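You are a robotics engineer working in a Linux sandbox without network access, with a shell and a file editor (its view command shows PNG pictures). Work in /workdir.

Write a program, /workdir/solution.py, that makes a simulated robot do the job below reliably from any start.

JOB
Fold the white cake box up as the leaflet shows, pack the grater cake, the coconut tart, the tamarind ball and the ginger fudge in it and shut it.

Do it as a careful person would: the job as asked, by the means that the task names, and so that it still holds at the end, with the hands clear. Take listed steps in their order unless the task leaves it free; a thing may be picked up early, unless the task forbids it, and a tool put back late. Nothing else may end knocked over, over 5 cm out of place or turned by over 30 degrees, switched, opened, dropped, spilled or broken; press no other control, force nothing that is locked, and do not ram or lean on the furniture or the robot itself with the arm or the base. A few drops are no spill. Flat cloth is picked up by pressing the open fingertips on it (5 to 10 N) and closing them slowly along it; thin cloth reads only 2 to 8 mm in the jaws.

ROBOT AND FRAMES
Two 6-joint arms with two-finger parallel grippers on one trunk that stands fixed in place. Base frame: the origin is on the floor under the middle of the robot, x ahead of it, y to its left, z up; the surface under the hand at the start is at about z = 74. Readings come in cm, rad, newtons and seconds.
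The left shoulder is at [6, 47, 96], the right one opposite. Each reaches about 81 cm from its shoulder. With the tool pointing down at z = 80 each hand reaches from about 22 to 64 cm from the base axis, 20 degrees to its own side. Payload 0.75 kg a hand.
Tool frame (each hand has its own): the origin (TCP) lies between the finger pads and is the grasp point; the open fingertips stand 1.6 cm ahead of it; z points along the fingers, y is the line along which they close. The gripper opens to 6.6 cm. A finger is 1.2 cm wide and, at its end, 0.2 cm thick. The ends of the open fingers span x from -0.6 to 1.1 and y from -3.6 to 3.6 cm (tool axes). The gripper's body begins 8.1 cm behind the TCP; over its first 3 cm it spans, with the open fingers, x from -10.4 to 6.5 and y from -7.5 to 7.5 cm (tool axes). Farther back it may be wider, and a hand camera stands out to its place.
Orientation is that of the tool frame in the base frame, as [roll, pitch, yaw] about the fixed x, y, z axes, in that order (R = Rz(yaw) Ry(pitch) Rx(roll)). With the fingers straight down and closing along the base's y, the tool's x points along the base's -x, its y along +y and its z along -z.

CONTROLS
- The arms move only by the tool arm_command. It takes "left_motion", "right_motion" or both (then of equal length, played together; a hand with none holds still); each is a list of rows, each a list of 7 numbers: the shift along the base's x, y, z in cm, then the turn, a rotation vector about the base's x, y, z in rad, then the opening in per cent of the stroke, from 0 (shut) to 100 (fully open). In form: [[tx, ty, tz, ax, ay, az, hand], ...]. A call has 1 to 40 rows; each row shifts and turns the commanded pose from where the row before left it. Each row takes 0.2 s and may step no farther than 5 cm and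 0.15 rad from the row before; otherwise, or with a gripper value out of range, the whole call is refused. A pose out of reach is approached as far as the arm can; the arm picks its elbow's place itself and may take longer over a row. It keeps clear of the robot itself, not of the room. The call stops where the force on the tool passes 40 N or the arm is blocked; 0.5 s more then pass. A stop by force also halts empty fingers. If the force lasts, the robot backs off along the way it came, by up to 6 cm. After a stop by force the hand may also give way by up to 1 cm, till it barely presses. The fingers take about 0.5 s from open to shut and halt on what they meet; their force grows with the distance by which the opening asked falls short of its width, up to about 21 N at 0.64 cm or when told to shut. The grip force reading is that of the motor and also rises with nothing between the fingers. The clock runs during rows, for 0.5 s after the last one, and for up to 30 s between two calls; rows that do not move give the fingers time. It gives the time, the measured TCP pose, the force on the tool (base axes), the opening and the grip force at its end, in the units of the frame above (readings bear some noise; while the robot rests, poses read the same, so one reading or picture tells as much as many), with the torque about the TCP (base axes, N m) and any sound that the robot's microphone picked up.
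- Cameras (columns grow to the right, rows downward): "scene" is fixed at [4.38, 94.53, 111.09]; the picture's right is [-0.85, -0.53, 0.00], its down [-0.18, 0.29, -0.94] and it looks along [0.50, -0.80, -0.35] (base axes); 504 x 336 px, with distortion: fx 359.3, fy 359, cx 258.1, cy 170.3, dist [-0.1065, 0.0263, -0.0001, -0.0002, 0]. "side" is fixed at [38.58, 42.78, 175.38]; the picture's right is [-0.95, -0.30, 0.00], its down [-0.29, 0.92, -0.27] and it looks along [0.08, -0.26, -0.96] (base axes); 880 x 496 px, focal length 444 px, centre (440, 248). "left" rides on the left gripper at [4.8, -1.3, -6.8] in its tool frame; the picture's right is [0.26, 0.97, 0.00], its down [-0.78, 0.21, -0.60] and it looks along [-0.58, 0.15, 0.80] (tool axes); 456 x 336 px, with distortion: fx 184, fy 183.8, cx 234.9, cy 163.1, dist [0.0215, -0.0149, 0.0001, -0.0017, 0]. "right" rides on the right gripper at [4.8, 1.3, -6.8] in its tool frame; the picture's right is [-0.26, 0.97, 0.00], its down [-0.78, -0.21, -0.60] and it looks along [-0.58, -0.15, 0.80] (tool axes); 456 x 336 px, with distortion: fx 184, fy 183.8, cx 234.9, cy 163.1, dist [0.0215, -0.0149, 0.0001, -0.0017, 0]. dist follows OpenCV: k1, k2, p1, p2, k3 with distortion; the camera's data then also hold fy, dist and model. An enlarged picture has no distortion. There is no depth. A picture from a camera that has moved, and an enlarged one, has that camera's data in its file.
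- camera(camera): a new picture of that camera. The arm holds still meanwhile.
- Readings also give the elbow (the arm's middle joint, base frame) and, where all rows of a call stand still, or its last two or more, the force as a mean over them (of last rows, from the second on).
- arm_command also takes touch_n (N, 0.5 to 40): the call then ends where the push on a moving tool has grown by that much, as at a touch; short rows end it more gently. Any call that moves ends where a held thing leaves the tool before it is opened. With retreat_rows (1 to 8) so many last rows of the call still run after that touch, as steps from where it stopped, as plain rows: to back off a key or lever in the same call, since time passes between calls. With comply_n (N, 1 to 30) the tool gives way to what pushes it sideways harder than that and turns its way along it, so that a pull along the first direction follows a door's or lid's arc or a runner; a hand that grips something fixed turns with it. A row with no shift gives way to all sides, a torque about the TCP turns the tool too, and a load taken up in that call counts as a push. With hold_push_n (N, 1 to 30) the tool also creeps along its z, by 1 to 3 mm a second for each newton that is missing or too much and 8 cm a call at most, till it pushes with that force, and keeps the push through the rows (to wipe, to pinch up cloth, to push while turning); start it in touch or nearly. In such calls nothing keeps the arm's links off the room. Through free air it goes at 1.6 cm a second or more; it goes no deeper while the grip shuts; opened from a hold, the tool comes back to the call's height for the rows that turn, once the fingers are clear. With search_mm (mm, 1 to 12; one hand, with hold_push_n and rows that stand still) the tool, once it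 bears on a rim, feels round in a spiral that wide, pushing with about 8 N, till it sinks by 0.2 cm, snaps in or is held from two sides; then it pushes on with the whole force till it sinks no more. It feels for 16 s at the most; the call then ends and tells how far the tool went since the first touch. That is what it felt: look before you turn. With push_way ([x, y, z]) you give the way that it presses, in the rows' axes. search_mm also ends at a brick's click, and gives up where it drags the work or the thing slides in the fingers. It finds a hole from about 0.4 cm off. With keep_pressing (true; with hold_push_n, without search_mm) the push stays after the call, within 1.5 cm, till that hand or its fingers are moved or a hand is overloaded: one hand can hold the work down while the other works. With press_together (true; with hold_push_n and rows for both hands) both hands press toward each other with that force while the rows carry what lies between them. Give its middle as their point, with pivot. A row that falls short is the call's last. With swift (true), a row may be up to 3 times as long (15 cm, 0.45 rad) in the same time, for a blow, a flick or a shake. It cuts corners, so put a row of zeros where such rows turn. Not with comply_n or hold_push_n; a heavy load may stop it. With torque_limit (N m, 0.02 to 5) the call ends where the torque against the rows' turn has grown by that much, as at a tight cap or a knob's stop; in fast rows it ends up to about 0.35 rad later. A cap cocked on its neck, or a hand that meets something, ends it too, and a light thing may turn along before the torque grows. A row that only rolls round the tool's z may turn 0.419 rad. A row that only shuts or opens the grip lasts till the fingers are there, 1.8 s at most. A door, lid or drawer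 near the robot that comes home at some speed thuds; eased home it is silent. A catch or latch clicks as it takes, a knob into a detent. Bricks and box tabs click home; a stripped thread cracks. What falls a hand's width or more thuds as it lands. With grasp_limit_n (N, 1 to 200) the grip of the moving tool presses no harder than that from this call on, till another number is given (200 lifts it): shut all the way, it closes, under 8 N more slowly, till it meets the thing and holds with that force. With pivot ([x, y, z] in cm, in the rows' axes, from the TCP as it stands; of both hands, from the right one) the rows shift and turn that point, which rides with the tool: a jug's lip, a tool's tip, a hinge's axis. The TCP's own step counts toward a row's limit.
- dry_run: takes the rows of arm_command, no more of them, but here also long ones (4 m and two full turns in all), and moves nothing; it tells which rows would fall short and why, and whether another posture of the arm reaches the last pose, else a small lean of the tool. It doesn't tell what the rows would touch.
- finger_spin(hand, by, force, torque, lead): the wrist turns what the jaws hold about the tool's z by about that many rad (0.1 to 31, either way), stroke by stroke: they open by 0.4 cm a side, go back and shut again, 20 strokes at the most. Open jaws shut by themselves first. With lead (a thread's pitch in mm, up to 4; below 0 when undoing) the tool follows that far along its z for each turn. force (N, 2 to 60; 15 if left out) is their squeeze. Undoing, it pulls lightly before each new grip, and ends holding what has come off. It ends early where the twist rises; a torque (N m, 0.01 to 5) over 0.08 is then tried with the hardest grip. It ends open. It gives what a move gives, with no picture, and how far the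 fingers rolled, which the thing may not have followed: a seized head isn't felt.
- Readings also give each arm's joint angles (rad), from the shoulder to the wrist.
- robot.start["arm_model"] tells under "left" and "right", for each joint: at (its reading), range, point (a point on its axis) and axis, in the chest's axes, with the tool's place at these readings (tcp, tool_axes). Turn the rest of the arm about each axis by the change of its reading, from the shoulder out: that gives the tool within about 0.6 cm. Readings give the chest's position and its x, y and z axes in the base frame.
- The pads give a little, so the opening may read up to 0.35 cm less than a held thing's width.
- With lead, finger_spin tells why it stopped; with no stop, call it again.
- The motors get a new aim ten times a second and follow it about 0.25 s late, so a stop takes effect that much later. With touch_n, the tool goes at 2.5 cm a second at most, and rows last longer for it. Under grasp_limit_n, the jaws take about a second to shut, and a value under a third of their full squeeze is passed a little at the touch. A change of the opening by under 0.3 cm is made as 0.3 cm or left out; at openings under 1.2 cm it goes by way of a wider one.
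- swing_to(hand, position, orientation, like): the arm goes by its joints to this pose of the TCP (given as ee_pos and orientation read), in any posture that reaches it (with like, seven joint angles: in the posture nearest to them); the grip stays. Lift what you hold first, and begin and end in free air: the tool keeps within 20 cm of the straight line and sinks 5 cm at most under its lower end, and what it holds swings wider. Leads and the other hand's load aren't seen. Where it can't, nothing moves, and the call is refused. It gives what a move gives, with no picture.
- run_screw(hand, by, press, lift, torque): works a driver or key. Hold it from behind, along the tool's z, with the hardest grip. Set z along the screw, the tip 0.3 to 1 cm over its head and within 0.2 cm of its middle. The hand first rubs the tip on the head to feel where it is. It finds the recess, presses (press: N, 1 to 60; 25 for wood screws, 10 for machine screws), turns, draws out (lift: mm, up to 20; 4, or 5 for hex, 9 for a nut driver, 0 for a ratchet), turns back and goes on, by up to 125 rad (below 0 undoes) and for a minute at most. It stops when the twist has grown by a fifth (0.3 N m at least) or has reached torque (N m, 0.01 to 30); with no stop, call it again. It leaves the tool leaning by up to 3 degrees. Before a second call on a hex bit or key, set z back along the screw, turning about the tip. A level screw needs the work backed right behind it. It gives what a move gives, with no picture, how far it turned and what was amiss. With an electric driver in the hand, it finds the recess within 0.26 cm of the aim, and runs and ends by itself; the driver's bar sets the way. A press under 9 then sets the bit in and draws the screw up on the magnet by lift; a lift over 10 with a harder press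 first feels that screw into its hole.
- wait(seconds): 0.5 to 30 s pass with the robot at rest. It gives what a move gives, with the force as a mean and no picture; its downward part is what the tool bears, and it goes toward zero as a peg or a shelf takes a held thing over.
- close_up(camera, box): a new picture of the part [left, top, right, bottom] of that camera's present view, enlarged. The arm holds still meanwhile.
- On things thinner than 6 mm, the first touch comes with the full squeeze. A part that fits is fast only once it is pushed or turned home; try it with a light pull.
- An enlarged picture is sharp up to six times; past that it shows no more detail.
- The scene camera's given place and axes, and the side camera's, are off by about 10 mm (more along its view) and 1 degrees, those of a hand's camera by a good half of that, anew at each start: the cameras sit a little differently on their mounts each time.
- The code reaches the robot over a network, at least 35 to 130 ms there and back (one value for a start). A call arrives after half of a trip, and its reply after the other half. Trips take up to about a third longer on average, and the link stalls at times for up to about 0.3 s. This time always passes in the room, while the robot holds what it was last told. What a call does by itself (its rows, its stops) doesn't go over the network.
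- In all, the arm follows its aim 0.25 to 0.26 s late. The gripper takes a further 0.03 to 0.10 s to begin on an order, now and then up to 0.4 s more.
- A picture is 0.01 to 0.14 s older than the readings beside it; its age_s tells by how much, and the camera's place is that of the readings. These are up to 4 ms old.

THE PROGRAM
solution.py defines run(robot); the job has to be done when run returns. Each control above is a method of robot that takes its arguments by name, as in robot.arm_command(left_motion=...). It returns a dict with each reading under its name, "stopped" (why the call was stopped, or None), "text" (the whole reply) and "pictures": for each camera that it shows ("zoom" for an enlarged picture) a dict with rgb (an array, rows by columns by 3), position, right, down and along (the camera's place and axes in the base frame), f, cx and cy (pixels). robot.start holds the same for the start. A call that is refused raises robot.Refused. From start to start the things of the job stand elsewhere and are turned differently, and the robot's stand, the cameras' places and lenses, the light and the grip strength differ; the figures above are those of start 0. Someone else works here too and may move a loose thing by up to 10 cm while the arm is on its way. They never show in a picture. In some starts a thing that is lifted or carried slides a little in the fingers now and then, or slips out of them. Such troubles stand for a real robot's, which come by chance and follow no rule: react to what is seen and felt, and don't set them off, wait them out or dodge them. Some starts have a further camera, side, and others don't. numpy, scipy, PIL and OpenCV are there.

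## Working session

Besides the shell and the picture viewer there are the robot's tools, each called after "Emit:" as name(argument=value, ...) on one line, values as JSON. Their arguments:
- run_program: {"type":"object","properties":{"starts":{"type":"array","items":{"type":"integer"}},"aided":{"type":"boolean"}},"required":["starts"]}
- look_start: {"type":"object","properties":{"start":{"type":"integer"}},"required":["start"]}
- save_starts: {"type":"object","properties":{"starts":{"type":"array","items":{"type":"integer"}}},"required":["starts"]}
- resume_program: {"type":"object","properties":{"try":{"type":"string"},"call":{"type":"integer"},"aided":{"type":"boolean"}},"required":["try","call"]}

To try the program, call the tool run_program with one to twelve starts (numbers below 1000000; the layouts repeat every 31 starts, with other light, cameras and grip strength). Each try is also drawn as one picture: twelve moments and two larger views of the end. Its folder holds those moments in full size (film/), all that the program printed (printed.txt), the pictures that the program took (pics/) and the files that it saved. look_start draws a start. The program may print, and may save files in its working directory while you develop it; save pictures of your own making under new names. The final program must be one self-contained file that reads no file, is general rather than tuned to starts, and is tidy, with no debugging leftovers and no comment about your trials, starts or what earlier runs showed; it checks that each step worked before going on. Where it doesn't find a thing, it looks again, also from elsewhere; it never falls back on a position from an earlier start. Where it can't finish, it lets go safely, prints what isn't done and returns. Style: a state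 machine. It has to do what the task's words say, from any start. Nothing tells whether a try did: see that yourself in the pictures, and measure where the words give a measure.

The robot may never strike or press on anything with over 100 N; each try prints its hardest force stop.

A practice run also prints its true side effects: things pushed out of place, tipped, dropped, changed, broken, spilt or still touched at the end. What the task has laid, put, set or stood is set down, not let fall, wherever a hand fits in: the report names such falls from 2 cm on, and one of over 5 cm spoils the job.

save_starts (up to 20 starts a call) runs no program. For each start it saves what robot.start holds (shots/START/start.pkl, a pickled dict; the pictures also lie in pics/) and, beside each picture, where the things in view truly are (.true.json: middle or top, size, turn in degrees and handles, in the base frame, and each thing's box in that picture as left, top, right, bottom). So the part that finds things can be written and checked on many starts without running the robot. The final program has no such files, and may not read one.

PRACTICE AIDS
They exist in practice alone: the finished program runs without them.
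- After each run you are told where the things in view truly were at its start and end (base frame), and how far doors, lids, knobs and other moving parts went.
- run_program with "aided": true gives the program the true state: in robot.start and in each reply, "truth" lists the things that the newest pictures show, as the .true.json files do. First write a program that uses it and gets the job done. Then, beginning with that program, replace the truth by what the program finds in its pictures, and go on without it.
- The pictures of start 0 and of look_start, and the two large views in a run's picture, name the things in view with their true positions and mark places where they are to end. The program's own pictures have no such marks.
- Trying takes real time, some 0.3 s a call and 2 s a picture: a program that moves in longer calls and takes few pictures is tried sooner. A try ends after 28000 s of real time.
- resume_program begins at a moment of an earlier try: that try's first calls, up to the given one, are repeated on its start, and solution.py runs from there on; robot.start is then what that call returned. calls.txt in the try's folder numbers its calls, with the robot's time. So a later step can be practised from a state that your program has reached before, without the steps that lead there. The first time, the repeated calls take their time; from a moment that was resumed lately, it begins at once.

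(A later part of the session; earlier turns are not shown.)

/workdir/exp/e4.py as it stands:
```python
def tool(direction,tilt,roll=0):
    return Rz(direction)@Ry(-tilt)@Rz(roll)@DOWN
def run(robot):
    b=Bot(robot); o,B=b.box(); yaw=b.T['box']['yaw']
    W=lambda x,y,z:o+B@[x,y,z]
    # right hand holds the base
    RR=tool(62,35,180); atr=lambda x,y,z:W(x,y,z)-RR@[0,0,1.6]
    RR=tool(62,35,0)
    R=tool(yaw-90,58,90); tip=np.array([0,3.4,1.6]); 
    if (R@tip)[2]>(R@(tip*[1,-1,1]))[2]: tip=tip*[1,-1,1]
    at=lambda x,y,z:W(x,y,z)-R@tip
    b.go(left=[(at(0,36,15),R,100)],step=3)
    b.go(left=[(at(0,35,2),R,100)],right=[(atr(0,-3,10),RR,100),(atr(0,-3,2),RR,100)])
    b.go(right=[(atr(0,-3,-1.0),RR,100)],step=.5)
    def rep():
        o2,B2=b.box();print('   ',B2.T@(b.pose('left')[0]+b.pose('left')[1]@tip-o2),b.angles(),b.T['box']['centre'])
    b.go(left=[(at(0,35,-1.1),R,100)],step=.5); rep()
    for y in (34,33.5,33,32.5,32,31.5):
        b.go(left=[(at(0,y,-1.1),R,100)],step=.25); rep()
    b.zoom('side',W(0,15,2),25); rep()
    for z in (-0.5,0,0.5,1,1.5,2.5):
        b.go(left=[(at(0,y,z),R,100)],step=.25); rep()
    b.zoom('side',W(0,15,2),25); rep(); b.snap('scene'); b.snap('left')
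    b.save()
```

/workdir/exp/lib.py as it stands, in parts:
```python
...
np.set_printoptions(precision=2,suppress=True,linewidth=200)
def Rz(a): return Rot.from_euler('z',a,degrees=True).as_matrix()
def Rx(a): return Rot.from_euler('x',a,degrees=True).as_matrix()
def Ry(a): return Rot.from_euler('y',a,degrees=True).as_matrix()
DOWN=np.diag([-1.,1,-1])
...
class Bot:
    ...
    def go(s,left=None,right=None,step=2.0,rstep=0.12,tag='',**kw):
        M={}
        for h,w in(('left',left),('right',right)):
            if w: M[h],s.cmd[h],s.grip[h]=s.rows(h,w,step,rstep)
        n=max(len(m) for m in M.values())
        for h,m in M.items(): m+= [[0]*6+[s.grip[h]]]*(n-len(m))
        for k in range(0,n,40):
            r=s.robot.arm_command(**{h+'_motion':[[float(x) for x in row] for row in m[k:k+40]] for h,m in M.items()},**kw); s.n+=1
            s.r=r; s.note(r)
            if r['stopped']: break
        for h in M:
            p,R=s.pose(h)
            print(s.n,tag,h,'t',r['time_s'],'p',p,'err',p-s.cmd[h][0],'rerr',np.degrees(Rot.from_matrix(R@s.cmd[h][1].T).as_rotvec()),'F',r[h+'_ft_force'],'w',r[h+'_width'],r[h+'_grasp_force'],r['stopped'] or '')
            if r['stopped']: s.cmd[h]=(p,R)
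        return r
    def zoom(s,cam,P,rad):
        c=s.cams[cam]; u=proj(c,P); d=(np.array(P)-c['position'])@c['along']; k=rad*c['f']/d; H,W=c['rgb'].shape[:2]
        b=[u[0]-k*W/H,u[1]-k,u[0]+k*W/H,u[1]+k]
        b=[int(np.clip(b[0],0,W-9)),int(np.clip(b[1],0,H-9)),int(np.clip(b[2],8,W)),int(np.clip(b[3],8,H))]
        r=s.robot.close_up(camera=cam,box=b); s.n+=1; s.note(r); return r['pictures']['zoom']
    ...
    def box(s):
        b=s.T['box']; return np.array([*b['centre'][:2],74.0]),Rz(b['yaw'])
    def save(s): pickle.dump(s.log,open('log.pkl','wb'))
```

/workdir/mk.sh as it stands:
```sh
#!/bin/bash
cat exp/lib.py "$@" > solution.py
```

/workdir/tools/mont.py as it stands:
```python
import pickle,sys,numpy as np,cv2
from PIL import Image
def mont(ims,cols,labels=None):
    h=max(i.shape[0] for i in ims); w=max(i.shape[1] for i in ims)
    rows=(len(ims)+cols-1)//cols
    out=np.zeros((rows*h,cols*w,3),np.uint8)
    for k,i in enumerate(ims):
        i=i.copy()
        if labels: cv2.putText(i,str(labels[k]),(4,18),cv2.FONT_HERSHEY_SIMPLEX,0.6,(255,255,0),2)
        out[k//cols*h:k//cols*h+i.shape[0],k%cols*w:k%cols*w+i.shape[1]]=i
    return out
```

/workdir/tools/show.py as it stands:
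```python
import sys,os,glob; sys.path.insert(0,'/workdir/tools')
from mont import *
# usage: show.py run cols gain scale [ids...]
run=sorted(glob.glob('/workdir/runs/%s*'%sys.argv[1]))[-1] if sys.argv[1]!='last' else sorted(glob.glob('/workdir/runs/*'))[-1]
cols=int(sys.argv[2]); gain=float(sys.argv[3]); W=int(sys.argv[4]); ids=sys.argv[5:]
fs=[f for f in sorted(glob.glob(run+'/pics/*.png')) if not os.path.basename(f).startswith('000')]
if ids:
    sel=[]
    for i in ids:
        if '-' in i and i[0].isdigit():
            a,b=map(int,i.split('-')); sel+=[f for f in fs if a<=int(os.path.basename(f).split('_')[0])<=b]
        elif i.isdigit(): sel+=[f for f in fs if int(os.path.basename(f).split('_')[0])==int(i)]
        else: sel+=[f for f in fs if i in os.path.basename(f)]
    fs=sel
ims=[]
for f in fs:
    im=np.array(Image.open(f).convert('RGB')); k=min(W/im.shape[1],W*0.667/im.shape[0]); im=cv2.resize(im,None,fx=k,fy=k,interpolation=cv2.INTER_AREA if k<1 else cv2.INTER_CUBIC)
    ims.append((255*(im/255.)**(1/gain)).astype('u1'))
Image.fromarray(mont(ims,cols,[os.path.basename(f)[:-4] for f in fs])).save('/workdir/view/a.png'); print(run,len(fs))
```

Emit:
run_program(starts=[0], aided=true)

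```text
start 0: the program ran to its end; ended at 24 s after 20 calls; force stops 0; side effects: none; picture: runs/011_start0/film.png
truly, at the start (base frame, cm): white cake box middle [41.0, 19.8, 74.1], turned 17.0 degrees; grater cake middle [45.0, -8.2, 75.5], turned -69.0 degrees; white cake box inside top [41.0, 19.9, 74.3], turned 17.0 degrees; coconut tart middle [47.3, -15.9, 75.4], turned -73.0 degrees; tamarind ball middle [53.0, -5.7, 75.7], turned -73.0 degrees; ginger fudge middle [55.4, -13.4, 75.4], turned 7.0 degrees; white cake box left side middle [30.9, 16.7, 74.1], turned to 0.0 degrees (shut 90.0, open 0.0); white cake box left front ear middle [34.1, 5.9, 74.1], turned to -0.0 degrees (shut 90.0, open 0.0); white cake box front wall middle [44.2, 9.1, 74.1], turned to -0.0 degrees (shut 90.0, open 0.0); white cake box wall top middle [45.0, 6.4, 74.1], turned to -0.0 degrees (shut 90.0, open 0.0); white cake box left back ear middle [27.7, 27.3, 74.1], turned to 0.0 degrees (shut 90.0, open 0.0); cooling tray middle [50.2, -10.8, 74.6], turned -73.0 degrees; white cake box inner wall middle [45.8, 3.8, 74.1], turned to 0.0 degrees (shut 90.0, open 0.0); white cake box back wall middle [37.9, 30.4, 74.1], turned to -0.0 degrees (shut 90.0, open 0.0); white cake box right side middle [51.2, 22.8, 74.1], turned to 0.0 degrees (shut 90.0, open 0.0); white cake box right front ear middle [54.4, 12.0, 74.1], turned to -0.0 degrees (shut 90.0, open 0.0)
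truly, at the end (base frame, cm): white cake box middle [41.8, 17.3, 74.2], turned 17.0 degrees; grater cake middle [45.0, -8.2, 75.5], turned -69.0 degrees; white cake box inside top [41.7, 17.5, 74.3], turned 17.0 degrees; coconut tart middle [47.3, -15.9, 75.4], turned -73.0 degrees; tamarind ball middle [53.0, -5.7, 75.7], turned -73.0 degrees; ginger fudge middle [55.4, -13.4, 75.4], turned 7.0 degrees; white cake box lid flap middle [32.6, 47.9, 74.1], turned to 0.0 degrees (shut 90.0, open 0.0); white cake box front wall middle [45.0, 6.7, 74.2], turned to 0.0 degrees (shut 90.0, open 0.0); white cake box left side middle [31.6, 14.3, 74.2], turned to -0.0 degrees (shut 90.0, open 0.0); white cake box lid middle [35.5, 38.1, 74.1], turned to 0.0 degrees (shut 90.0, open 0.0); white cake box wall top middle [45.8, 4.0, 74.2], turned to -0.0 degrees (shut 90.0, open 0.0); white cake box right side middle [51.9, 20.4, 74.2], turned to -0.0 degrees (shut 90.0, open 0.0); white cake box left front ear middle [34.9, 3.5, 74.2], turned to 0.0 degrees (shut 90.0, open 0.0); white cake box right lid wing middle [44.6, 41.2, 74.1], turned to 0.0 degrees (shut 90.0, open 0.0); white cake box inner wall middle [46.6, 1.4, 74.2], turned to -0.0 degrees (shut 90.0, open 0.0); white cake box back wall middle [38.6, 28.0, 74.2], turned to -0.0 degrees (shut 90.0, open 0.0)
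truly, parts that move: white cake box left side turns from 90 (shut) to 0 (open) degrees: 0 at the start, 0 to 0 on the way, -0 at the end; white cake box left front ear turns from 90 (shut) to 0 (open) degrees: -0 at the start, -0 to -0 on the way, 0 at the end; white cake box front wall turns from 90 (shut) to 0 (open) degrees: -0 at the start, -0 to -0 on the way, 0 at the end; white cake box wall top turns from 90 (shut) to 0 (open) degrees: -0 at the start, -0 to -0 on the way, -0 at the end; white cake box left back ear turns from 90 (shut) to 0 (open) degrees: 0 at the start, 0 to 0 on the way, 0 at the end; white cake box inner wall turns from 90 (shut) to 0 (open) degrees: 0 at the start, 0 to 0 on the way, -0 at the end; white cake box back wall turns from 90 (shut) to 0 (open) degrees: -0 at the start, -0 to -0 on the way, -0 at the end; white cake box right side turns from 90 (shut) to 0 (open) degrees: 0 at the start, 0 to 0 on the way, -0 at the end
rr [-0.98 -0.19  0.68] F [-1.3, -0.2, 4.2] w 6.6 0.0 
2  right t 7.1 p [41.36 15.27 88.1 ] err [-0.09 -0.85 10.79] rerr [ 1.09  0.87 -1.47] F [-7.7, -14.6, 8.5] w 6.6 0.0 
3  right t 8.9 p [41.23 15.15 83.37] err [-0.22 -0.97  9.06] rerr [ 0.21  1.42 -1.27] F [0.3, -0.5, 4.3] w 6.6 0.0 
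4  left t 10.8 p [30.48 52.44 77.61] err [-0.42 -0.41  0.98] rerr [-1.34  0.    0.51] F [-5.1, -3.9, 7.8] w 6.56 0.0 
    [-0.55 34.65 -0.13] {} [41.0, 19.8, 74.1]
5  left t 12.2 p [31.04 52.28 77.54] err [-0.15  0.39  0.91] rerr [-1.14 -0.24  1.43] F [1.2, 7.8, -2.4] w 6.46 0.1 
    [-0.05 34.34 -0.2 ] {} [41.0, 19.8, 74.1]
6  left t 13.2 p [31.26 51.95 77.52] err [-0.08  0.54  0.89] rerr [-1.16 -0.37  1.6 ] F [-1.9, 15.2, 10.5] w 6.46 0.0 
    [ 0.08 33.96 -0.22] {} [41.0, 19.8, 74.1]
7  left t 14.3 p [31.44 50.96 77.55] err [-0.04  0.03  0.92] rerr [-1.33 -0.42  0.8 ] F [3.8, 5.9, 5.3] w 6.46 0.0 
    [-0.09 33.8  -0.19] {} [41.3, 19.0, 74.2]
8  left t 15.5 p [31.58 50.39 77.53] err [-0.05 -0.06  0.9 ] rerr [-1.55 -0.49  0.91] F [3.6, 5.6, 4.3] w 6.43 0.0 
    [-0.07 33.71 -0.21] {} [41.4, 18.5, 74.1]
9  left t 16.4 p [31.68 49.88 77.52] err [-0.09 -0.1   0.89] rerr [-1.64 -0.39  0.8 ] F [3.2, 5.4, 5.1] w 6.43 0.0 
    [-0.15 33.82 -0.22] {} [41.6, 17.9, 74.1]
10  left t 17.4 p [31.87 49.38 77.54] err [-0.05 -0.12  0.91] rerr [-1.76 -0.37  0.91] F [3.7, 5.7, 5.4] w 6.39 0.0 
    [-0.16 33.81 -0.2 ] {} [41.8, 17.4, 74.2]
    [-0.16 33.81 -0.2 ] {} [41.8, 17.4, 74.1]
12  left t 18.6 p [31.76 49.24 77.62] err [-0.16 -0.26  0.39] rerr [-1.81 -0.03  0.69] F [5.8, 4.5, -6.9] w 6.56 0.1 
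    [-0.3  33.81 -0.12] {} [41.8, 17.3, 74.2]
13  left t 19.6 p [31.67 49.26 77.96] err [-0.25 -0.24  0.23] rerr [-1.46  0.38  0.8 ] F [4.7, 5.2, -9.5] w 6.6 0.0 
    [-0.4  33.89  0.22] {} [41.8, 17.3, 74.2]
14  left t 20.6 p [31.68 49.32 78.38] err [-0.24 -0.18  0.15] rerr [-1.29  0.44  0.75] F [5.2, 3.8, -9.4] w 6.6 0.0 
    [-0.37 33.95  0.64] {} [41.8, 17.3, 74.2]
15  left t 21.5 p [31.68 49.35 78.85] err [-0.24 -0.15  0.12] rerr [-1.29  0.44  0.75] F [4.7, 4.0, -9.2] w 6.6 0.1 
    [-0.36 33.98  1.11] {} [41.8, 17.3, 74.2]
16  left t 22.5 p [31.7  49.32 79.32] err [-0.22 -0.18  0.09] rerr [-1.29  0.44  0.75] F [5.4, 3.5, -9.6] w 6.6 0.0 
    [-0.35 33.95  1.58] {} [41.8, 17.3, 74.2]
17  left t 23.9 p [31.67 49.33 80.35] err [-0.25 -0.17  0.12] rerr [-1.29  0.44  0.75] F [5.7, 3.2, -9.9] w 6.6 0.1 
    [-0.38 33.96  2.61] {} [41.8, 17.3, 74.2]
    [-0.38 33.96  2.61] {} [41.8, 17.3, 74.2]
```

```bash
cd /workdir; python3 tools/show.py last 2 1.3 700; cat $(ls -d runs/* | tail -1)/printed.txt | cut -c1-170 | head -12
```

```text
/workdir/runs/011_start0 4
1  left t 3.4 p [30.33 53.28 93.43] err [-0.27 -0.52  0.7 ] rerr [-0.65  0.1   0.63] F [-4.4, -7.1, 0.1] w 6.6 0.1 
2  left t 7.1 p [30.68 52.63 80.5 ] err [-0.22 -0.22  0.77] rerr [-0.98 -0.19  0.68] F [-1.3, -0.2, 4.2] w 6.6 0.0 
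2  right t 7.1 p [41.36 15.27 88.1 ] err [-0.09 -0.85 10.79] rerr [ 1.09  0.87 -1.47] F [-7.7, -14.6, 8.5] w 6.6 0.0 
3  right t 8.9 p [41.23 15.15 83.37] err [-0.22 -0.97  9.06] rerr [ 0.21  1.42 -1.27] F [0.3, -0.5, 4.3] w 6.6 0.0 
4  left t 10.8 p [30.48 52.44 77.61] err [-0.42 -0.41  0.98] rerr [-1.34  0.    0.51] F [-5.1, -3.9, 7.8] w 6.56 0.0 
    [-0.55 34.65 -0.13] {} [41.0, 19.8, 74.1]
5  left t 12.2 p [31.04 52.28 77.54] err [-0.15  0.39  0.91] rerr [-1.14 -0.24  1.43] F [1.2, 7.8, -2.4] w 6.46 0.1 
    [-0.05 34.34 -0.2 ] {} [41.0, 19.8, 74.1]
6  left t 13.2 p [31.26 51.95 77.52] err [-0.08  0.54  0.89] rerr [-1.16 -0.37  1.6 ] F [-1.9, 15.2, 10.5] w 6.46 0.0 
    [ 0.08 33.96 -0.22] {} [41.0, 19.8, 74.1]
7  left t 14.3 p [31.44 50.96 77.55] err [-0.04  0.03  0.92] rerr [-1.33 -0.42  0.8 ] F [3.8, 5.9, 5.3] w 6.46 0.0 
    [-0.09 33.8  -0.19] {} [41.3, 19.0, 74.2]
```

View /workdir/view/a.png

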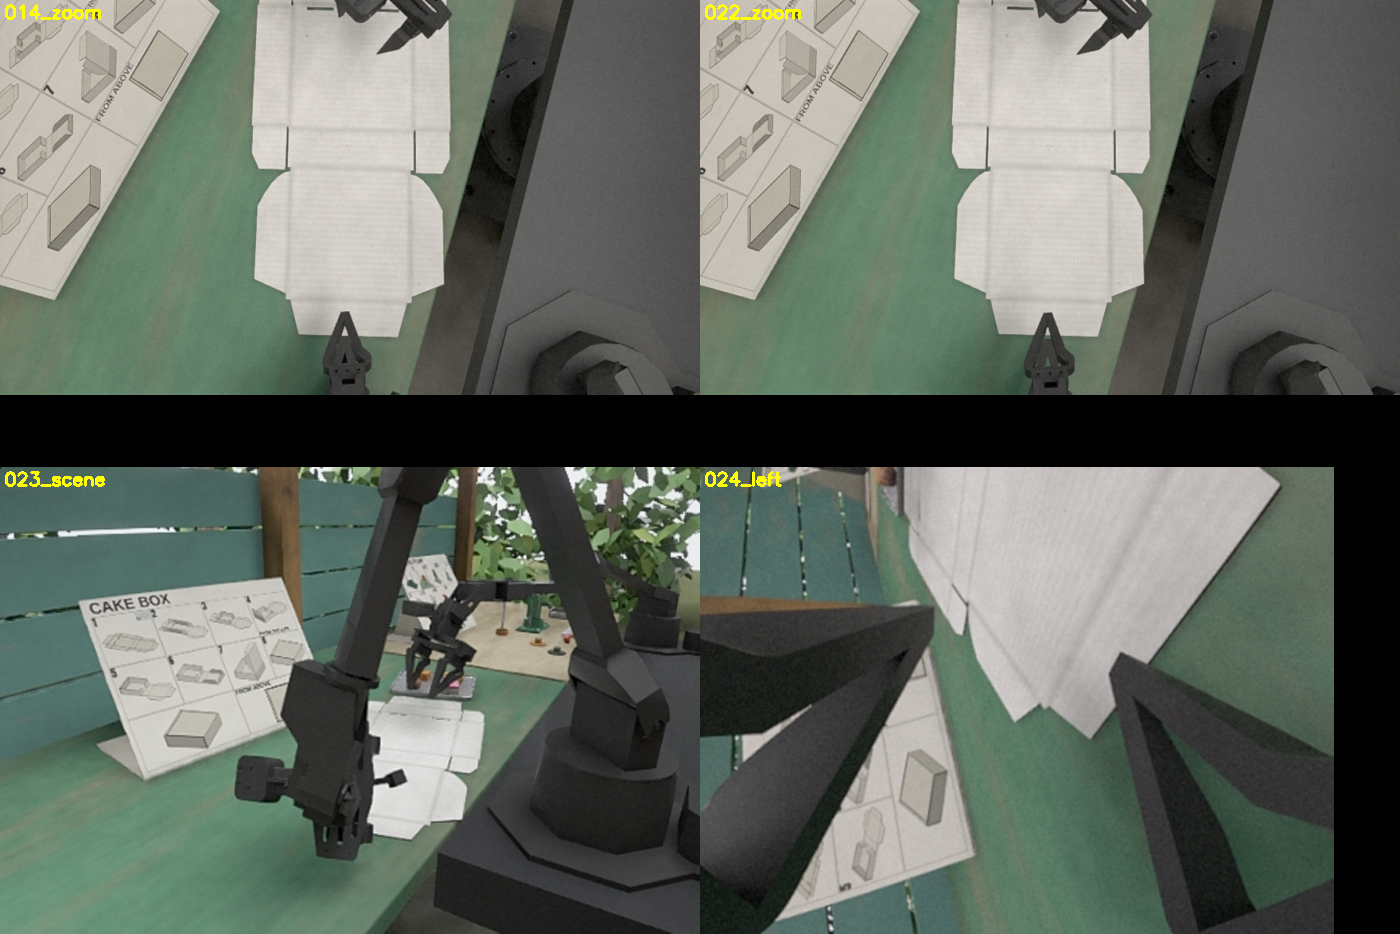

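```bash
cd /workdir; python3 - <<'E'
s=open('exp/e4.py').read()
s=s.replace("RR=tool(62,35,180); atr=lambda x,y,z:W(x,y,z)-RR@[0,0,1.6]\n    RR=tool(62,35,0)","RR=tool(62,55,90); tr=np.array([0,3.4,1.6])\n    if (RR@tr)[2]>(RR@(tr*[1,-1,1]))[2]: tr=tr*[1,-1,1]\n    atr=lambda x,y,z:W(x,y,z)-RR@tr")
s=s.replace("atr(0,-3,10)","atr(0,-4,14)").replace("atr(0,-3,2)","atr(0,-4,2)").replace("atr(0,-3,-1.0)","atr(0,-4,-2.5)")
open('exp/e4.py','w').write(s)
E
./mk.sh exp/e4.py
```

```text
(no output)
```

Emit:
run_program(starts=[0], aided=true)

```text
start 0: the program ran to its end; ended at 27 s after 20 calls; force stops 0; side effects: sweet box is still touched; sweet box flap is still touched; picture: runs/012_start0/film.png
truly, at the start (base frame, cm): white cake box middle [41.0, 19.8, 74.1], turned 17.0 degrees; grater cake middle [45.0, -8.2, 75.5], turned -69.0 degrees; white cake box inside top [41.0, 19.9, 74.3], turned 17.0 degrees; coconut tart middle [47.3, -15.9, 75.4], turned -73.0 degrees; tamarind ball middle [53.0, -5.7, 75.7], turned -73.0 degrees; ginger fudge middle [55.4, -13.4, 75.4], turned 7.0 degrees; white cake box left side middle [30.9, 16.7, 74.1], turned to 0.0 degrees (shut 90.0, open 0.0); white cake box left front ear middle [34.1, 5.9, 74.1], turned to -0.0 degrees (shut 90.0, open 0.0); white cake box front wall middle [44.2, 9.1, 74.1], turned to -0.0 degrees (shut 90.0, open 0.0); white cake box wall top middle [45.0, 6.4, 74.1], turned to -0.0 degrees (shut 90.0, open 0.0); white cake box left back ear middle [27.7, 27.3, 74.1], turned to 0.0 degrees (shut 90.0, open 0.0); cooling tray middle [50.2, -10.8, 74.6], turned -73.0 degrees; white cake box inner wall middle [45.8, 3.8, 74.1], turned to 0.0 degrees (shut 90.0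, open 0.0); white cake box back wall middle [37.9, 30.4, 74.1], turned to -0.0 degrees (shut 90.0, open 0.0); white cake box right side middle [51.2, 22.8, 74.1], turned to 0.0 degrees (shut 90.0, open 0.0); white cake box right front ear middle [54.4, 12.0, 74.1], turned to -0.0 degrees (shut 90.0, open 0.0)
truly, at the end (base frame, cm): white cake box middle [43.2, 19.1, 74.1], turned 20.0 degrees; grater cake middle [45.0, -8.2, 75.5], turned -69.0 degrees; white cake box inside top [43.1, 19.3, 74.3], turned 20.0 degrees; coconut tart middle [47.3, -15.9, 75.4], turned -73.0 degrees; tamarind ball middle [53.0, -5.7, 75.7], turned -73.0 degrees; ginger fudge middle [55.4, -13.4, 75.4], turned 7.0 degrees; white cake box lid flap middle [32.6, 49.0, 76.5], turned to 5.7 degrees (shut 90.0, open 0.0); white cake box front wall middle [46.9, 8.6, 74.2], turned to 0.1 degrees (shut 90.0, open 0.0); white cake box wall top middle [47.8, 6.0, 74.2], turned to -0.0 degrees (shut 90.0, open 0.0); white cake box right side middle [53.2, 22.6, 74.2], turned to 0.3 degrees (shut 90.0, open 0.0); white cake box left side middle [33.2, 15.5, 74.2], turned to 0.5 degrees (shut 90.0, open 0.0); white cake box right front ear middle [56.9, 12.0, 74.2], turned to 0.1 degrees (shut 90.0, open 0.0); white cake box lid middle [35.9, 39.5, 75.1], turned to 6.4 degrees (shut 90.0, open 0.0); white cake box inner wall middle [48.8, 3.4, 74.2], turned to -0.0 degrees (shut 90.0, open 0.0); white cake box left front ear middle [37.0, 4.9, 74.2], turned to 0.2 degrees (shut 90.0, open 0.0); white cake box right lid wing middle [44.9, 43.0, 75.2], turned to 0.1 degrees (shut 90.0, open 0.0)
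truly, parts that move: white cake box left side turns from 90 (shut) to 0 (open) degrees: 0 at the start, 0 to 0.5 on the way, 0.5 at the end; white cake box left front ear turns from 90 (shut) to 0 (open) degrees: -0 at the start, -0 to 0.2 on the way, 0.2 at the end; white cake box front wall turns from 90 (shut) to 0 (open) degrees: -0 at the start, -0 to 0.1 on the way, 0.1 at the end; white cake box wall top turns from 90 (shut) to 0 (open) degrees: -0 at the start, -0 to -0 on the way, -0 at the end; white cake box left back ear turns from 90 (shut) to 0 (open) degrees: 0 at the start, 0 to 0 on the way, 0 at the end; white cake box inner wall turns from 90 (shut) to 0 (open) degrees: 0 at the start, 0 to 0 on the way, -0 at the end; white cake box back wall turns from 90 (shut) to 0 (open) degrees: -0 at the start, -0 to -0 on the way, 0 at the end; white cake box right side turns from 90 (shut) to 0 (open) degrees: 0 at the start, 0 to 0.3 on the way, 0.3 at the end
t 14.1 p [30.53 52.47 77.6 ] err [-0.37 -0.38  0.97] rerr [-1.25  0.09  0.63] F [-4.9, -4.0, 6.2] w 6.6 0.0 
    [-1.46 33.92 -0.14] {} [41.7, 20.8, 74.1]
5  left t 15.5 p [31.23 52.48 77.52] err [0.04 0.59 0.89] rerr [-0.85 -0.58  1.88] F [1.0, 15.3, 7.4] w 6.46 0.0 
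    [-0.74 33.74 -0.22] {} [41.7, 20.8, 74.1]
6  left t 16.5 p [31.46 52.25 77.5 ] err [0.12 0.84 0.87] rerr [-0.62 -0.74  2.17] F [0.6, 18.4, 8.6] w 6.46 0.0 
    [-0.71 33.71 -0.24] {} [41.9, 20.6, 74.1]
7  left t 17.6 p [31.67 51.93 77.53] err [0.19 1.   0.9 ] rerr [-0.45 -0.87  2.4 ] F [-0.2, 19.9, 7.5] w 6.49 0.1 
    [-0.3  33.77 -0.21] {} [42.3, 20.3, 74.1]
8  left t 18.8 p [31.77 51.52 77.54] err [0.14 1.07 0.91] rerr [-0.27 -1.06  2.51] F [-0.6, 21.4, 8.9] w 6.49 0.0 
    [ 0.08 33.74 -0.2 ] {} [42.6, 20.0, 74.1]
9  left t 19.7 p [32.02 51.12 77.55] err [0.25 1.14 0.92] rerr [-0.13 -1.13  2.51] F [-1.1, 22.3, 8.6] w 6.49 0.2 
    [ 0.04 33.76 -0.18] {} [42.9, 19.6, 74.1]
10  left t 20.7 p [32.18 50.63 77.56] err [0.26 1.13 0.93] rerr [-0.18 -1.15  2.62] F [-2.0, 22.4, 9.9] w 6.53 0.0 
    [-0.03 33.68 -0.17] {'left side': 0.5} [43.1, 19.2, 74.1]
    [-0.03 33.68 -0.17] {'left side': 0.5} [43.1, 19.2, 74.1]
12  left t 21.9 p [31.95 50.41 77.62] err [0.03 0.91 0.39] rerr [-0.08 -0.75  2.11] F [0.0, 20.2, -5.6] w 6.6 0.1 
    [ 0.19 33.69 -0.11] {'left side': 0.5} [43.2, 19.1, 74.1]
13  left t 22.9 p [31.85 50.35 77.88] err [-0.07  0.85  0.15] rerr [ 0.16 -0.37  2.  ] F [1.2, 17.4, -8.1] w 6.6 0.1 
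    [ 0.06 33.69  0.15] {'lid flap': 2.6, 'left side': 0.5} [43.2, 19.1, 74.1]
14  left t 23.9 p [31.83 50.31 78.32] err [-0.09  0.81  0.09] rerr [ 0.18 -0.24  1.88] F [0.6, 17.3, -9.5] w 6.6 0.1 
    [ 0.02 33.67  0.59] {'lid flap': 3.2, 'left side': 0.5, 'lid': 1.1} [43.2, 19.1, 74.1]
15  left t 24.8 p [31.86 50.31 78.82] err [-0.06  0.81  0.09] rerr [ 0.18 -0.24  1.88] F [0.8, 16.2, -7.5] w 6.6 0.2 
    [ 0.05 33.66  1.09] {'lid flap': 4.3, 'left side': 0.5, 'lid': 2.4} [43.2, 19.1, 74.1]
16  left t 25.8 p [31.88 50.28 79.3 ] err [-0.04  0.78  0.07] rerr [ 0.04 -0.17  1.88] F [-1.2, 17.1, -7.7] w 6.6 0.1 
    [ 0.05 33.61  1.57] {'lid flap': 5.5, 'left side': 0.5, 'lid': 3.6} [43.2, 19.1, 74.1]
17  left t 27.1 p [31.88 50.16 80.39] err [-0.04  0.66  0.16] rerr [ 0.02 -0.3   1.83] F [1.6, 15.6, -6.9] w 6.6 0.1 
    [ 0.01 33.5   2.66] {'lid flap': 5.7, 'left side': 0.5, 'lid': 6.3} [43.2, 19.1, 74.1]
    [ 0.01 33.5   2.66] {'lid flap': 5.7, 'left side': 0.5, 'lid': 6.3} [43.2, 19.1, 74.1]
```

```bash
cd /workdir; python3 - <<'E'
s=open('exp/lib.py').read()
s=s.replace("def Rz(a)","_out=open('out.txt','w')\ndef print(*a):\n    _out.write(' '.join(str(x) for x in a)+'\\n'); _out.flush()\ndef Rz(a)",1)
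s=s.replace("            print(s.n,tag,h,","            if s.verbose or r['stopped']: print(s.n,tag,h,")
s=s.replace("s.T={};","s.verbose=False; s.T={};")
open('exp/lib.py','w').write(s)
E
cat > tools/out.sh <<'E'
#!/bin/bash
cat $(ls -d /workdir/runs/* | tail -${1:-1} | head -1)/out.txt
E
chmod +x tools/out.sh
cat > exp/e3.py <<'E'
def run(robot):
    b=Bot(robot); o,B=b.box(); yaw=b.T['box']['yaw']
    W=lambda x,y,z:o+B@[x,y,z]
    def pose(x,z,tilt,w,y=0,g=None):
        R=B@Ry(tilt)@Rz(-90)@DOWN
        return (W(x,y,z)-R@[0,w/2,1.6],R,w/6.6*100 if g is None else g)
    def rep(t=''):
        p,R=b.pose('left'); w=b.r['left_width']; o2,B2=b.box()
        print(b.n,t,'w',w,b.r['left_grasp_force'],'in',B2.T@(p+R@[0,w/2,1.6]-o2),'out',B2.T@(p+R@[0,-w/2,1.6]-o2),'F',B.T@b.r['left_ft_force'],'tq %.2f'%(B.T@b.r['left_wrist_torque'])[1],b.T['left side']['now'])
    def look():
        b.zoom('scene',W(-11,0,1),3.3)
    for t0,F,z in((-5,8,-1.0),(-5,14,-1.3),(-5,4,-0.8)):
        b.go(left=[pose(-6.8,6,t0,6.6)],step=3,grasp_limit_n=F); look(); o,B=b.box()
        b.go(left=[pose(-6.8,1.5,t0,6.6)]); rep()
        b.go(left=[pose(-6.8,z,t0,6.6)],step=.5); rep()
        b.go(left=[pose(-6.8,z,t0,6.3,g=0)+(1,)]); rep()
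        for t in range(-4,40,1):
            b.go(left=[pose(-6.8,z,t,6.1,g=0)+(1,)],step=1,rstep=.13); rep(t)
            if b.r['left_width']<4.5: break
            if t%4==0: look()
        b.go(left=[pose(-6.8,z,t,6.6)+(1,)]); rep(); look()
        if b.T['left side']['now']>3: break
        b.go(left=[pose(-6.8,3,t,6.6)+(1,)])
    b.save()
E
./mk.sh exp/e3.py
```

```text
(no output)
```

Emit:
run_program(starts=[0], aided=true)

```text
start 0: the program ran to its end; ended at 47 s after 58 calls; force stops 1, the hardest at 40 N; side effects: none; picture: runs/013_start0/film.png
truly, at the start (base frame, cm): white cake box middle [41.0, 19.8, 74.1], turned 17.0 degrees; grater cake middle [45.0, -8.2, 75.5], turned -69.0 degrees; white cake box inside top [41.0, 19.9, 74.3], turned 17.0 degrees; coconut tart middle [47.3, -15.9, 75.4], turned -73.0 degrees; tamarind ball middle [53.0, -5.7, 75.7], turned -73.0 degrees; ginger fudge middle [55.4, -13.4, 75.4], turned 7.0 degrees; white cake box left side middle [30.9, 16.7, 74.1], turned to 0.0 degrees (shut 90.0, open 0.0); white cake box left front ear middle [34.1, 5.9, 74.1], turned to -0.0 degrees (shut 90.0, open 0.0); white cake box front wall middle [44.2, 9.1, 74.1], turned to -0.0 degrees (shut 90.0, open 0.0); white cake box wall top middle [45.0, 6.4, 74.1], turned to -0.0 degrees (shut 90.0, open 0.0); white cake box left back ear middle [27.7, 27.3, 74.1], turned to 0.0 degrees (shut 90.0, open 0.0); cooling tray middle [50.2, -10.8, 74.6], turned -73.0 degrees; white cake box inner wall middle [45.8, 3.8, 74.1], turned to 0.0 degrees (shut 90.0, open 0.0); white cake box back wall middle [37.9, 30.4, 74.1], turned to -0.0 degrees (shut 90.0, open 0.0); white cake box right side middle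 [51.2, 22.8, 74.1], turned to 0.0 degrees (shut 90.0, open 0.0); white cake box right front ear middle [54.4, 12.0, 74.1], turned to -0.0 degrees (shut 90.0, open 0.0)
truly, at the end (base frame, cm): white cake box middle [42.0, 18.8, 74.1], turned 16.0 degrees; grater cake middle [45.0, -8.2, 75.5], turned -69.0 degrees; white cake box inside top [42.0, 18.9, 74.3], turned 16.0 degrees; coconut tart middle [47.3, -15.9, 75.4], turned -73.0 degrees; tamarind ball middle [53.0, -5.7, 75.7], turned -73.0 degrees; ginger fudge middle [55.4, -13.4, 75.4], turned 7.0 degrees; white cake box left side middle [31.9, 15.8, 74.2], turned to 0.2 degrees (shut 90.0, open 0.0); white cake box left back ear middle [28.8, 26.4, 74.2], turned to 1.2 degrees (shut 90.0, open 0.0); white cake box left front ear middle [35.0, 5.0, 74.2], turned to 0.3 degrees (shut 90.0, open 0.0); white cake box back wall middle [38.9, 29.4, 74.1], turned to 0.0 degrees (shut 90.0, open 0.0); white cake box front wall middle [45.2, 8.1, 74.2], turned to 0.2 degrees (shut 90.0, open 0.0); white cake box wall top middle [45.9, 5.4, 74.2], turned to -0.0 degrees (shut 90.0, open 0.0); white cake box inner wall middle [46.7, 2.8, 74.2], turned to -0.0 degrees (shut 90.0, open 0.0); white cake box left lid wing middle [26.7, 37.3, 74.2], turned to 0.1 degrees (shut 90.0, open 0.0); white cake box right side middle [52.2, 21.7, 74.2], turned to 0.1 degrees (shut 90.0, open 0.0); white cake box lid middle [36.0, 39.6, 74.1], turned to -0.0 degrees (shut 90.0, open 0.0)
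truly, parts that move: white cake box left side turns from 90 (shut) to 0 (open) degrees: 0 at the start, -0.2 to 13.7 on the way, 0.2 at the end; white cake box left front ear turns from 90 (shut) to 0 (open) degrees: -0 at the start, -0 to 0.3 on the way, 0.3 at the end; white cake box front wall turns from 90 (shut) to 0 (open) degrees: -0 at the start, -0 to 0.3 on the way, 0.2 at the end; white cake box wall top turns from 90 (shut) to 0 (open) degrees: -0 at the start, -0 to -0 on the way, -0 at the end; white cake box left back ear turns from 90 (shut) to 0 (open) degrees: 0 at the start, 0 to 1.2 on the way, 1.2 at the end; white cake box inner wall turns from 90 (shut) to 0 (open) degrees: 0 at the start, 0 to 0 on the way, -0 at the end; white cake box back wall turns from 90 (shut) to 0 (open) degrees: -0 at the start, -0 to 0.2 on the way, 0 at the end; white cake box right side turns from 90 (shut) to 0 (open) degrees: 0 at the start, 0 to 0.1 on the way, 0.1 at the end
```

```bash
cd /workdir; python3 tools/show.py last 4 1.3 400; tools/out.sh
```

```text
/workdir/runs/013_start0 13
3  w 6.6 0.0 in [-6.81 -0.14  2.33] out [-13.4   -0.14   1.89] F [ 2.57 -2.88  3.8 ] tq 0.10 0.0
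4  w 6.56 0.2 in [-6.87 -0.05  0.38] out [-13.41  -0.08  -0.07] F [-1.36  2.4  17.7 ] tq -0.20 0.0
5  w 6.26 7.8 in [-6.84 -0.03  0.39] out [-13.08  -0.05  -0.06] F [-2.56  2.56 22.  ] tq 0.10 0.1
6 -4 w 6.26 6.9 in [-6.83 -0.01  0.38] out [-13.08  -0.03   0.01] F [-6.4   9.17 20.6 ] tq -0.85 1.1
8 -3 w 6.26 7.1 in [-6.82  0.02  0.4 ] out [-13.08   0.01   0.14] F [-7.22 11.62 18.3 ] tq -0.71 2.6
9 -2 w 6.26 7.0 in [-6.81  0.05  0.39] out [-13.07   0.02   0.23] F [-7.9  12.14 18.4 ] tq -0.76 3.7
10 -1 w 6.22 6.6 in [-6.84  0.04  0.36] out [-13.06   0.02   0.3 ] F [-7.14 11.18 18.  ] tq -0.75 5.0
11 0 w 6.22 6.6 in [-6.84  0.06  0.35] out [-13.05   0.04   0.41] F [-5.84 10.99 17.1 ] tq -0.80 6.3
13 1 w 6.22 6.9 in [-6.8   0.08  0.34] out [-13.02   0.04   0.48] F [-6.47 12.02 18.4 ] tq -0.80 7.4
14 2 w 6.22 6.3 in [-6.79  0.11  0.32] out [-13.     0.09   0.6 ] F [-6.57 13.41 18.6 ] tq -0.85 8.8
15 3 w 6.19 7.7 in [-6.79  0.13  0.3 ] out [-12.97   0.1    0.69] F [-7.32 13.01 19.2 ] tq -0.85 9.9
16 4 w 6.09 1.7 in [-6.8   0.14  0.32] out [-12.87   0.11   0.79] F [-1.52  9.04 16.6 ] tq -0.95 3.5
18 5 w 3.6 0.9 in [-6.83  0.12  0.28] out [-10.42   0.06   0.62] F [-0.78  8.39  9.7 ] tq -0.26 0.1
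19  w 6.39 0.2 in [-6.82  0.1   0.27] out [-13.17  -0.05   0.95] F [-4.28  2.77 19.8 ] tq -0.47 0.3
24  w 6.6 0.3 in [-6.72 -0.    2.21] out [-13.3   -0.05   1.78] F [ 2.2 -2.5  2.8] tq 0.15 0.3
25  w 6.53 0.0 in [-6.64 -0.05  0.39] out [-13.15  -0.14  -0.06] F [-2.03  6.72 27.1 ] tq -0.13 0.3
26  w 6.43 11.6 in [-6.67 -0.08  0.39] out [-13.09  -0.15  -0.06] F [-6.85 14.55 25.7 ] tq -0.19 0.3
27 -4 w 6.43 11.5 in [-6.66 -0.08  0.37] out [-13.07  -0.16  -0.01] F [-8.83 16.37 30.3 ] tq -1.17 1.1
29 -3 w 6.43 11.7 in [-6.63 -0.05  0.38] out [-13.05  -0.12   0.07] F [-8.61 15.68 30.3 ] tq -1.23 2.1
30 -2 w 6.43 11.5 in [-6.71 -0.01  0.37] out [-13.14  -0.09   0.23] F [-9.67 17.44 25.9 ] tq -0.99 4.0
31 -1 w 6.39 11.1 in [-6.71 -0.01  0.36] out [-13.1  -0.1   0.3] F [-8.35 16.23 24.6 ] tq -0.98 5.0
32 0 w 6.39 11.1 in [-6.68  0.1   0.35] out [-13.06   0.01   0.41] F [-8.63 15.27 25.6 ] tq -1.03 6.4
34 1 w 6.39 11.1 in [-6.66  0.1   0.35] out [-13.05   0.02   0.51] F [-7.35 15.01 24.3 ] tq -0.98 7.7
35 2 w 6.39 11.1 in [-6.63  0.1   0.33] out [-13.02   0.02   0.63] F [-7.59 15.6  23.  ] tq -0.99 9.3
36 3 w 6.36 12.3 in [-6.62  0.1   0.33] out [-12.97   0.02   0.72] F [-7.42 12.22 23.  ] tq -0.88 10.2
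37 4 w 6.36 12.0 in [-6.65  0.1   0.3 ] out [-12.99   0.03   0.79] F [-7.69 13.44 24.1 ] tq -1.08 11.3
39 5 w 6.32 11.8 in [-6.65  0.11  0.3 ] out [-12.95   0.05   0.88] F [-7.88 14.95 23.  ] tq -1.04 12.4
40 6 w 6.32 11.7 in [-6.65  0.15  0.29] out [-12.93   0.08   0.99] F [-8.3  15.69 23.9 ] tq -1.05 13.7
41 7 w 3.43 1.0 in [-6.75  0.29  0.27] out [-10.15   0.28   0.7 ] F [ 0.93  7.95 16.6 ] tq -0.26 0.1
42  left t 33.8 p [31.49 16.29 76.34] err [ 0.09 -0.39  1.65] rerr [-1.36  0.76  0.79] F [-0.7, 0.0, 1.1] w 5.75 0.0 stopped in row 1 (left hand): the force on the tool passed its limit at 40 N (the readings are from after the stop); the commanded pose is now the measured one
42  w 5.75 0.0 in [-6.77  0.29  0.35] out [-12.47   0.23   1.16] F [-0.67  0.19  1.1 ] tq 0.14 0.5
47  w 6.56 0.1 in [-6.38 -0.06  2.01] out [-12.91  -0.01   1.4 ] F [ 0.48 -0.14  4.4 ] tq 0.13 0.5
48  w 6.6 0.9 in [-6.32 -0.07  0.87] out [-12.89   0.01   0.23] F [-3.05  9.3  29.9 ] tq 1.15 -0.2
49  w 5.75 2.4 in [-7.15 -0.21  0.8 ] out [-12.87  -0.13   0.24] F [-7.86  9.22 27.  ] tq 0.85 -0.2
50 -4 w 5.41 2.2 in [-7.46 -0.15  0.67] out [-12.85  -0.06   0.23] F [-10.57  16.45  26.1 ] tq 0.69 -0.2
52 -3 w 5.03 3.1 in [-7.81 -0.14  0.54] out [-12.83  -0.07   0.23] F [-10.01  13.69  22.7 ] tq 0.53 -0.2
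53 -2 w 5.0 2.4 in [-7.84 -0.13  0.46] out [-12.83  -0.05   0.23] F [-9.96 12.43 21.  ] tq 0.48 -0.2
54 -1 w 4.62 2.0 in [-7.81 -0.07  0.35] out [-12.43  -0.04   0.21] F [-7.52 12.25 18.4 ] tq -0.13 -0.0
55 0 w 3.26 1.7 in [-7.88 -0.04  0.33] out [-11.14  -0.01   0.27] F [-0.96  6.83 15.7 ] tq -0.17 0.1
56  w 6.46 0.1 in [-7.83 -0.13  0.37] out [-14.29  -0.07   0.31] F [-4.1   2.74 18.9 ] tq -0.54 0.2
```

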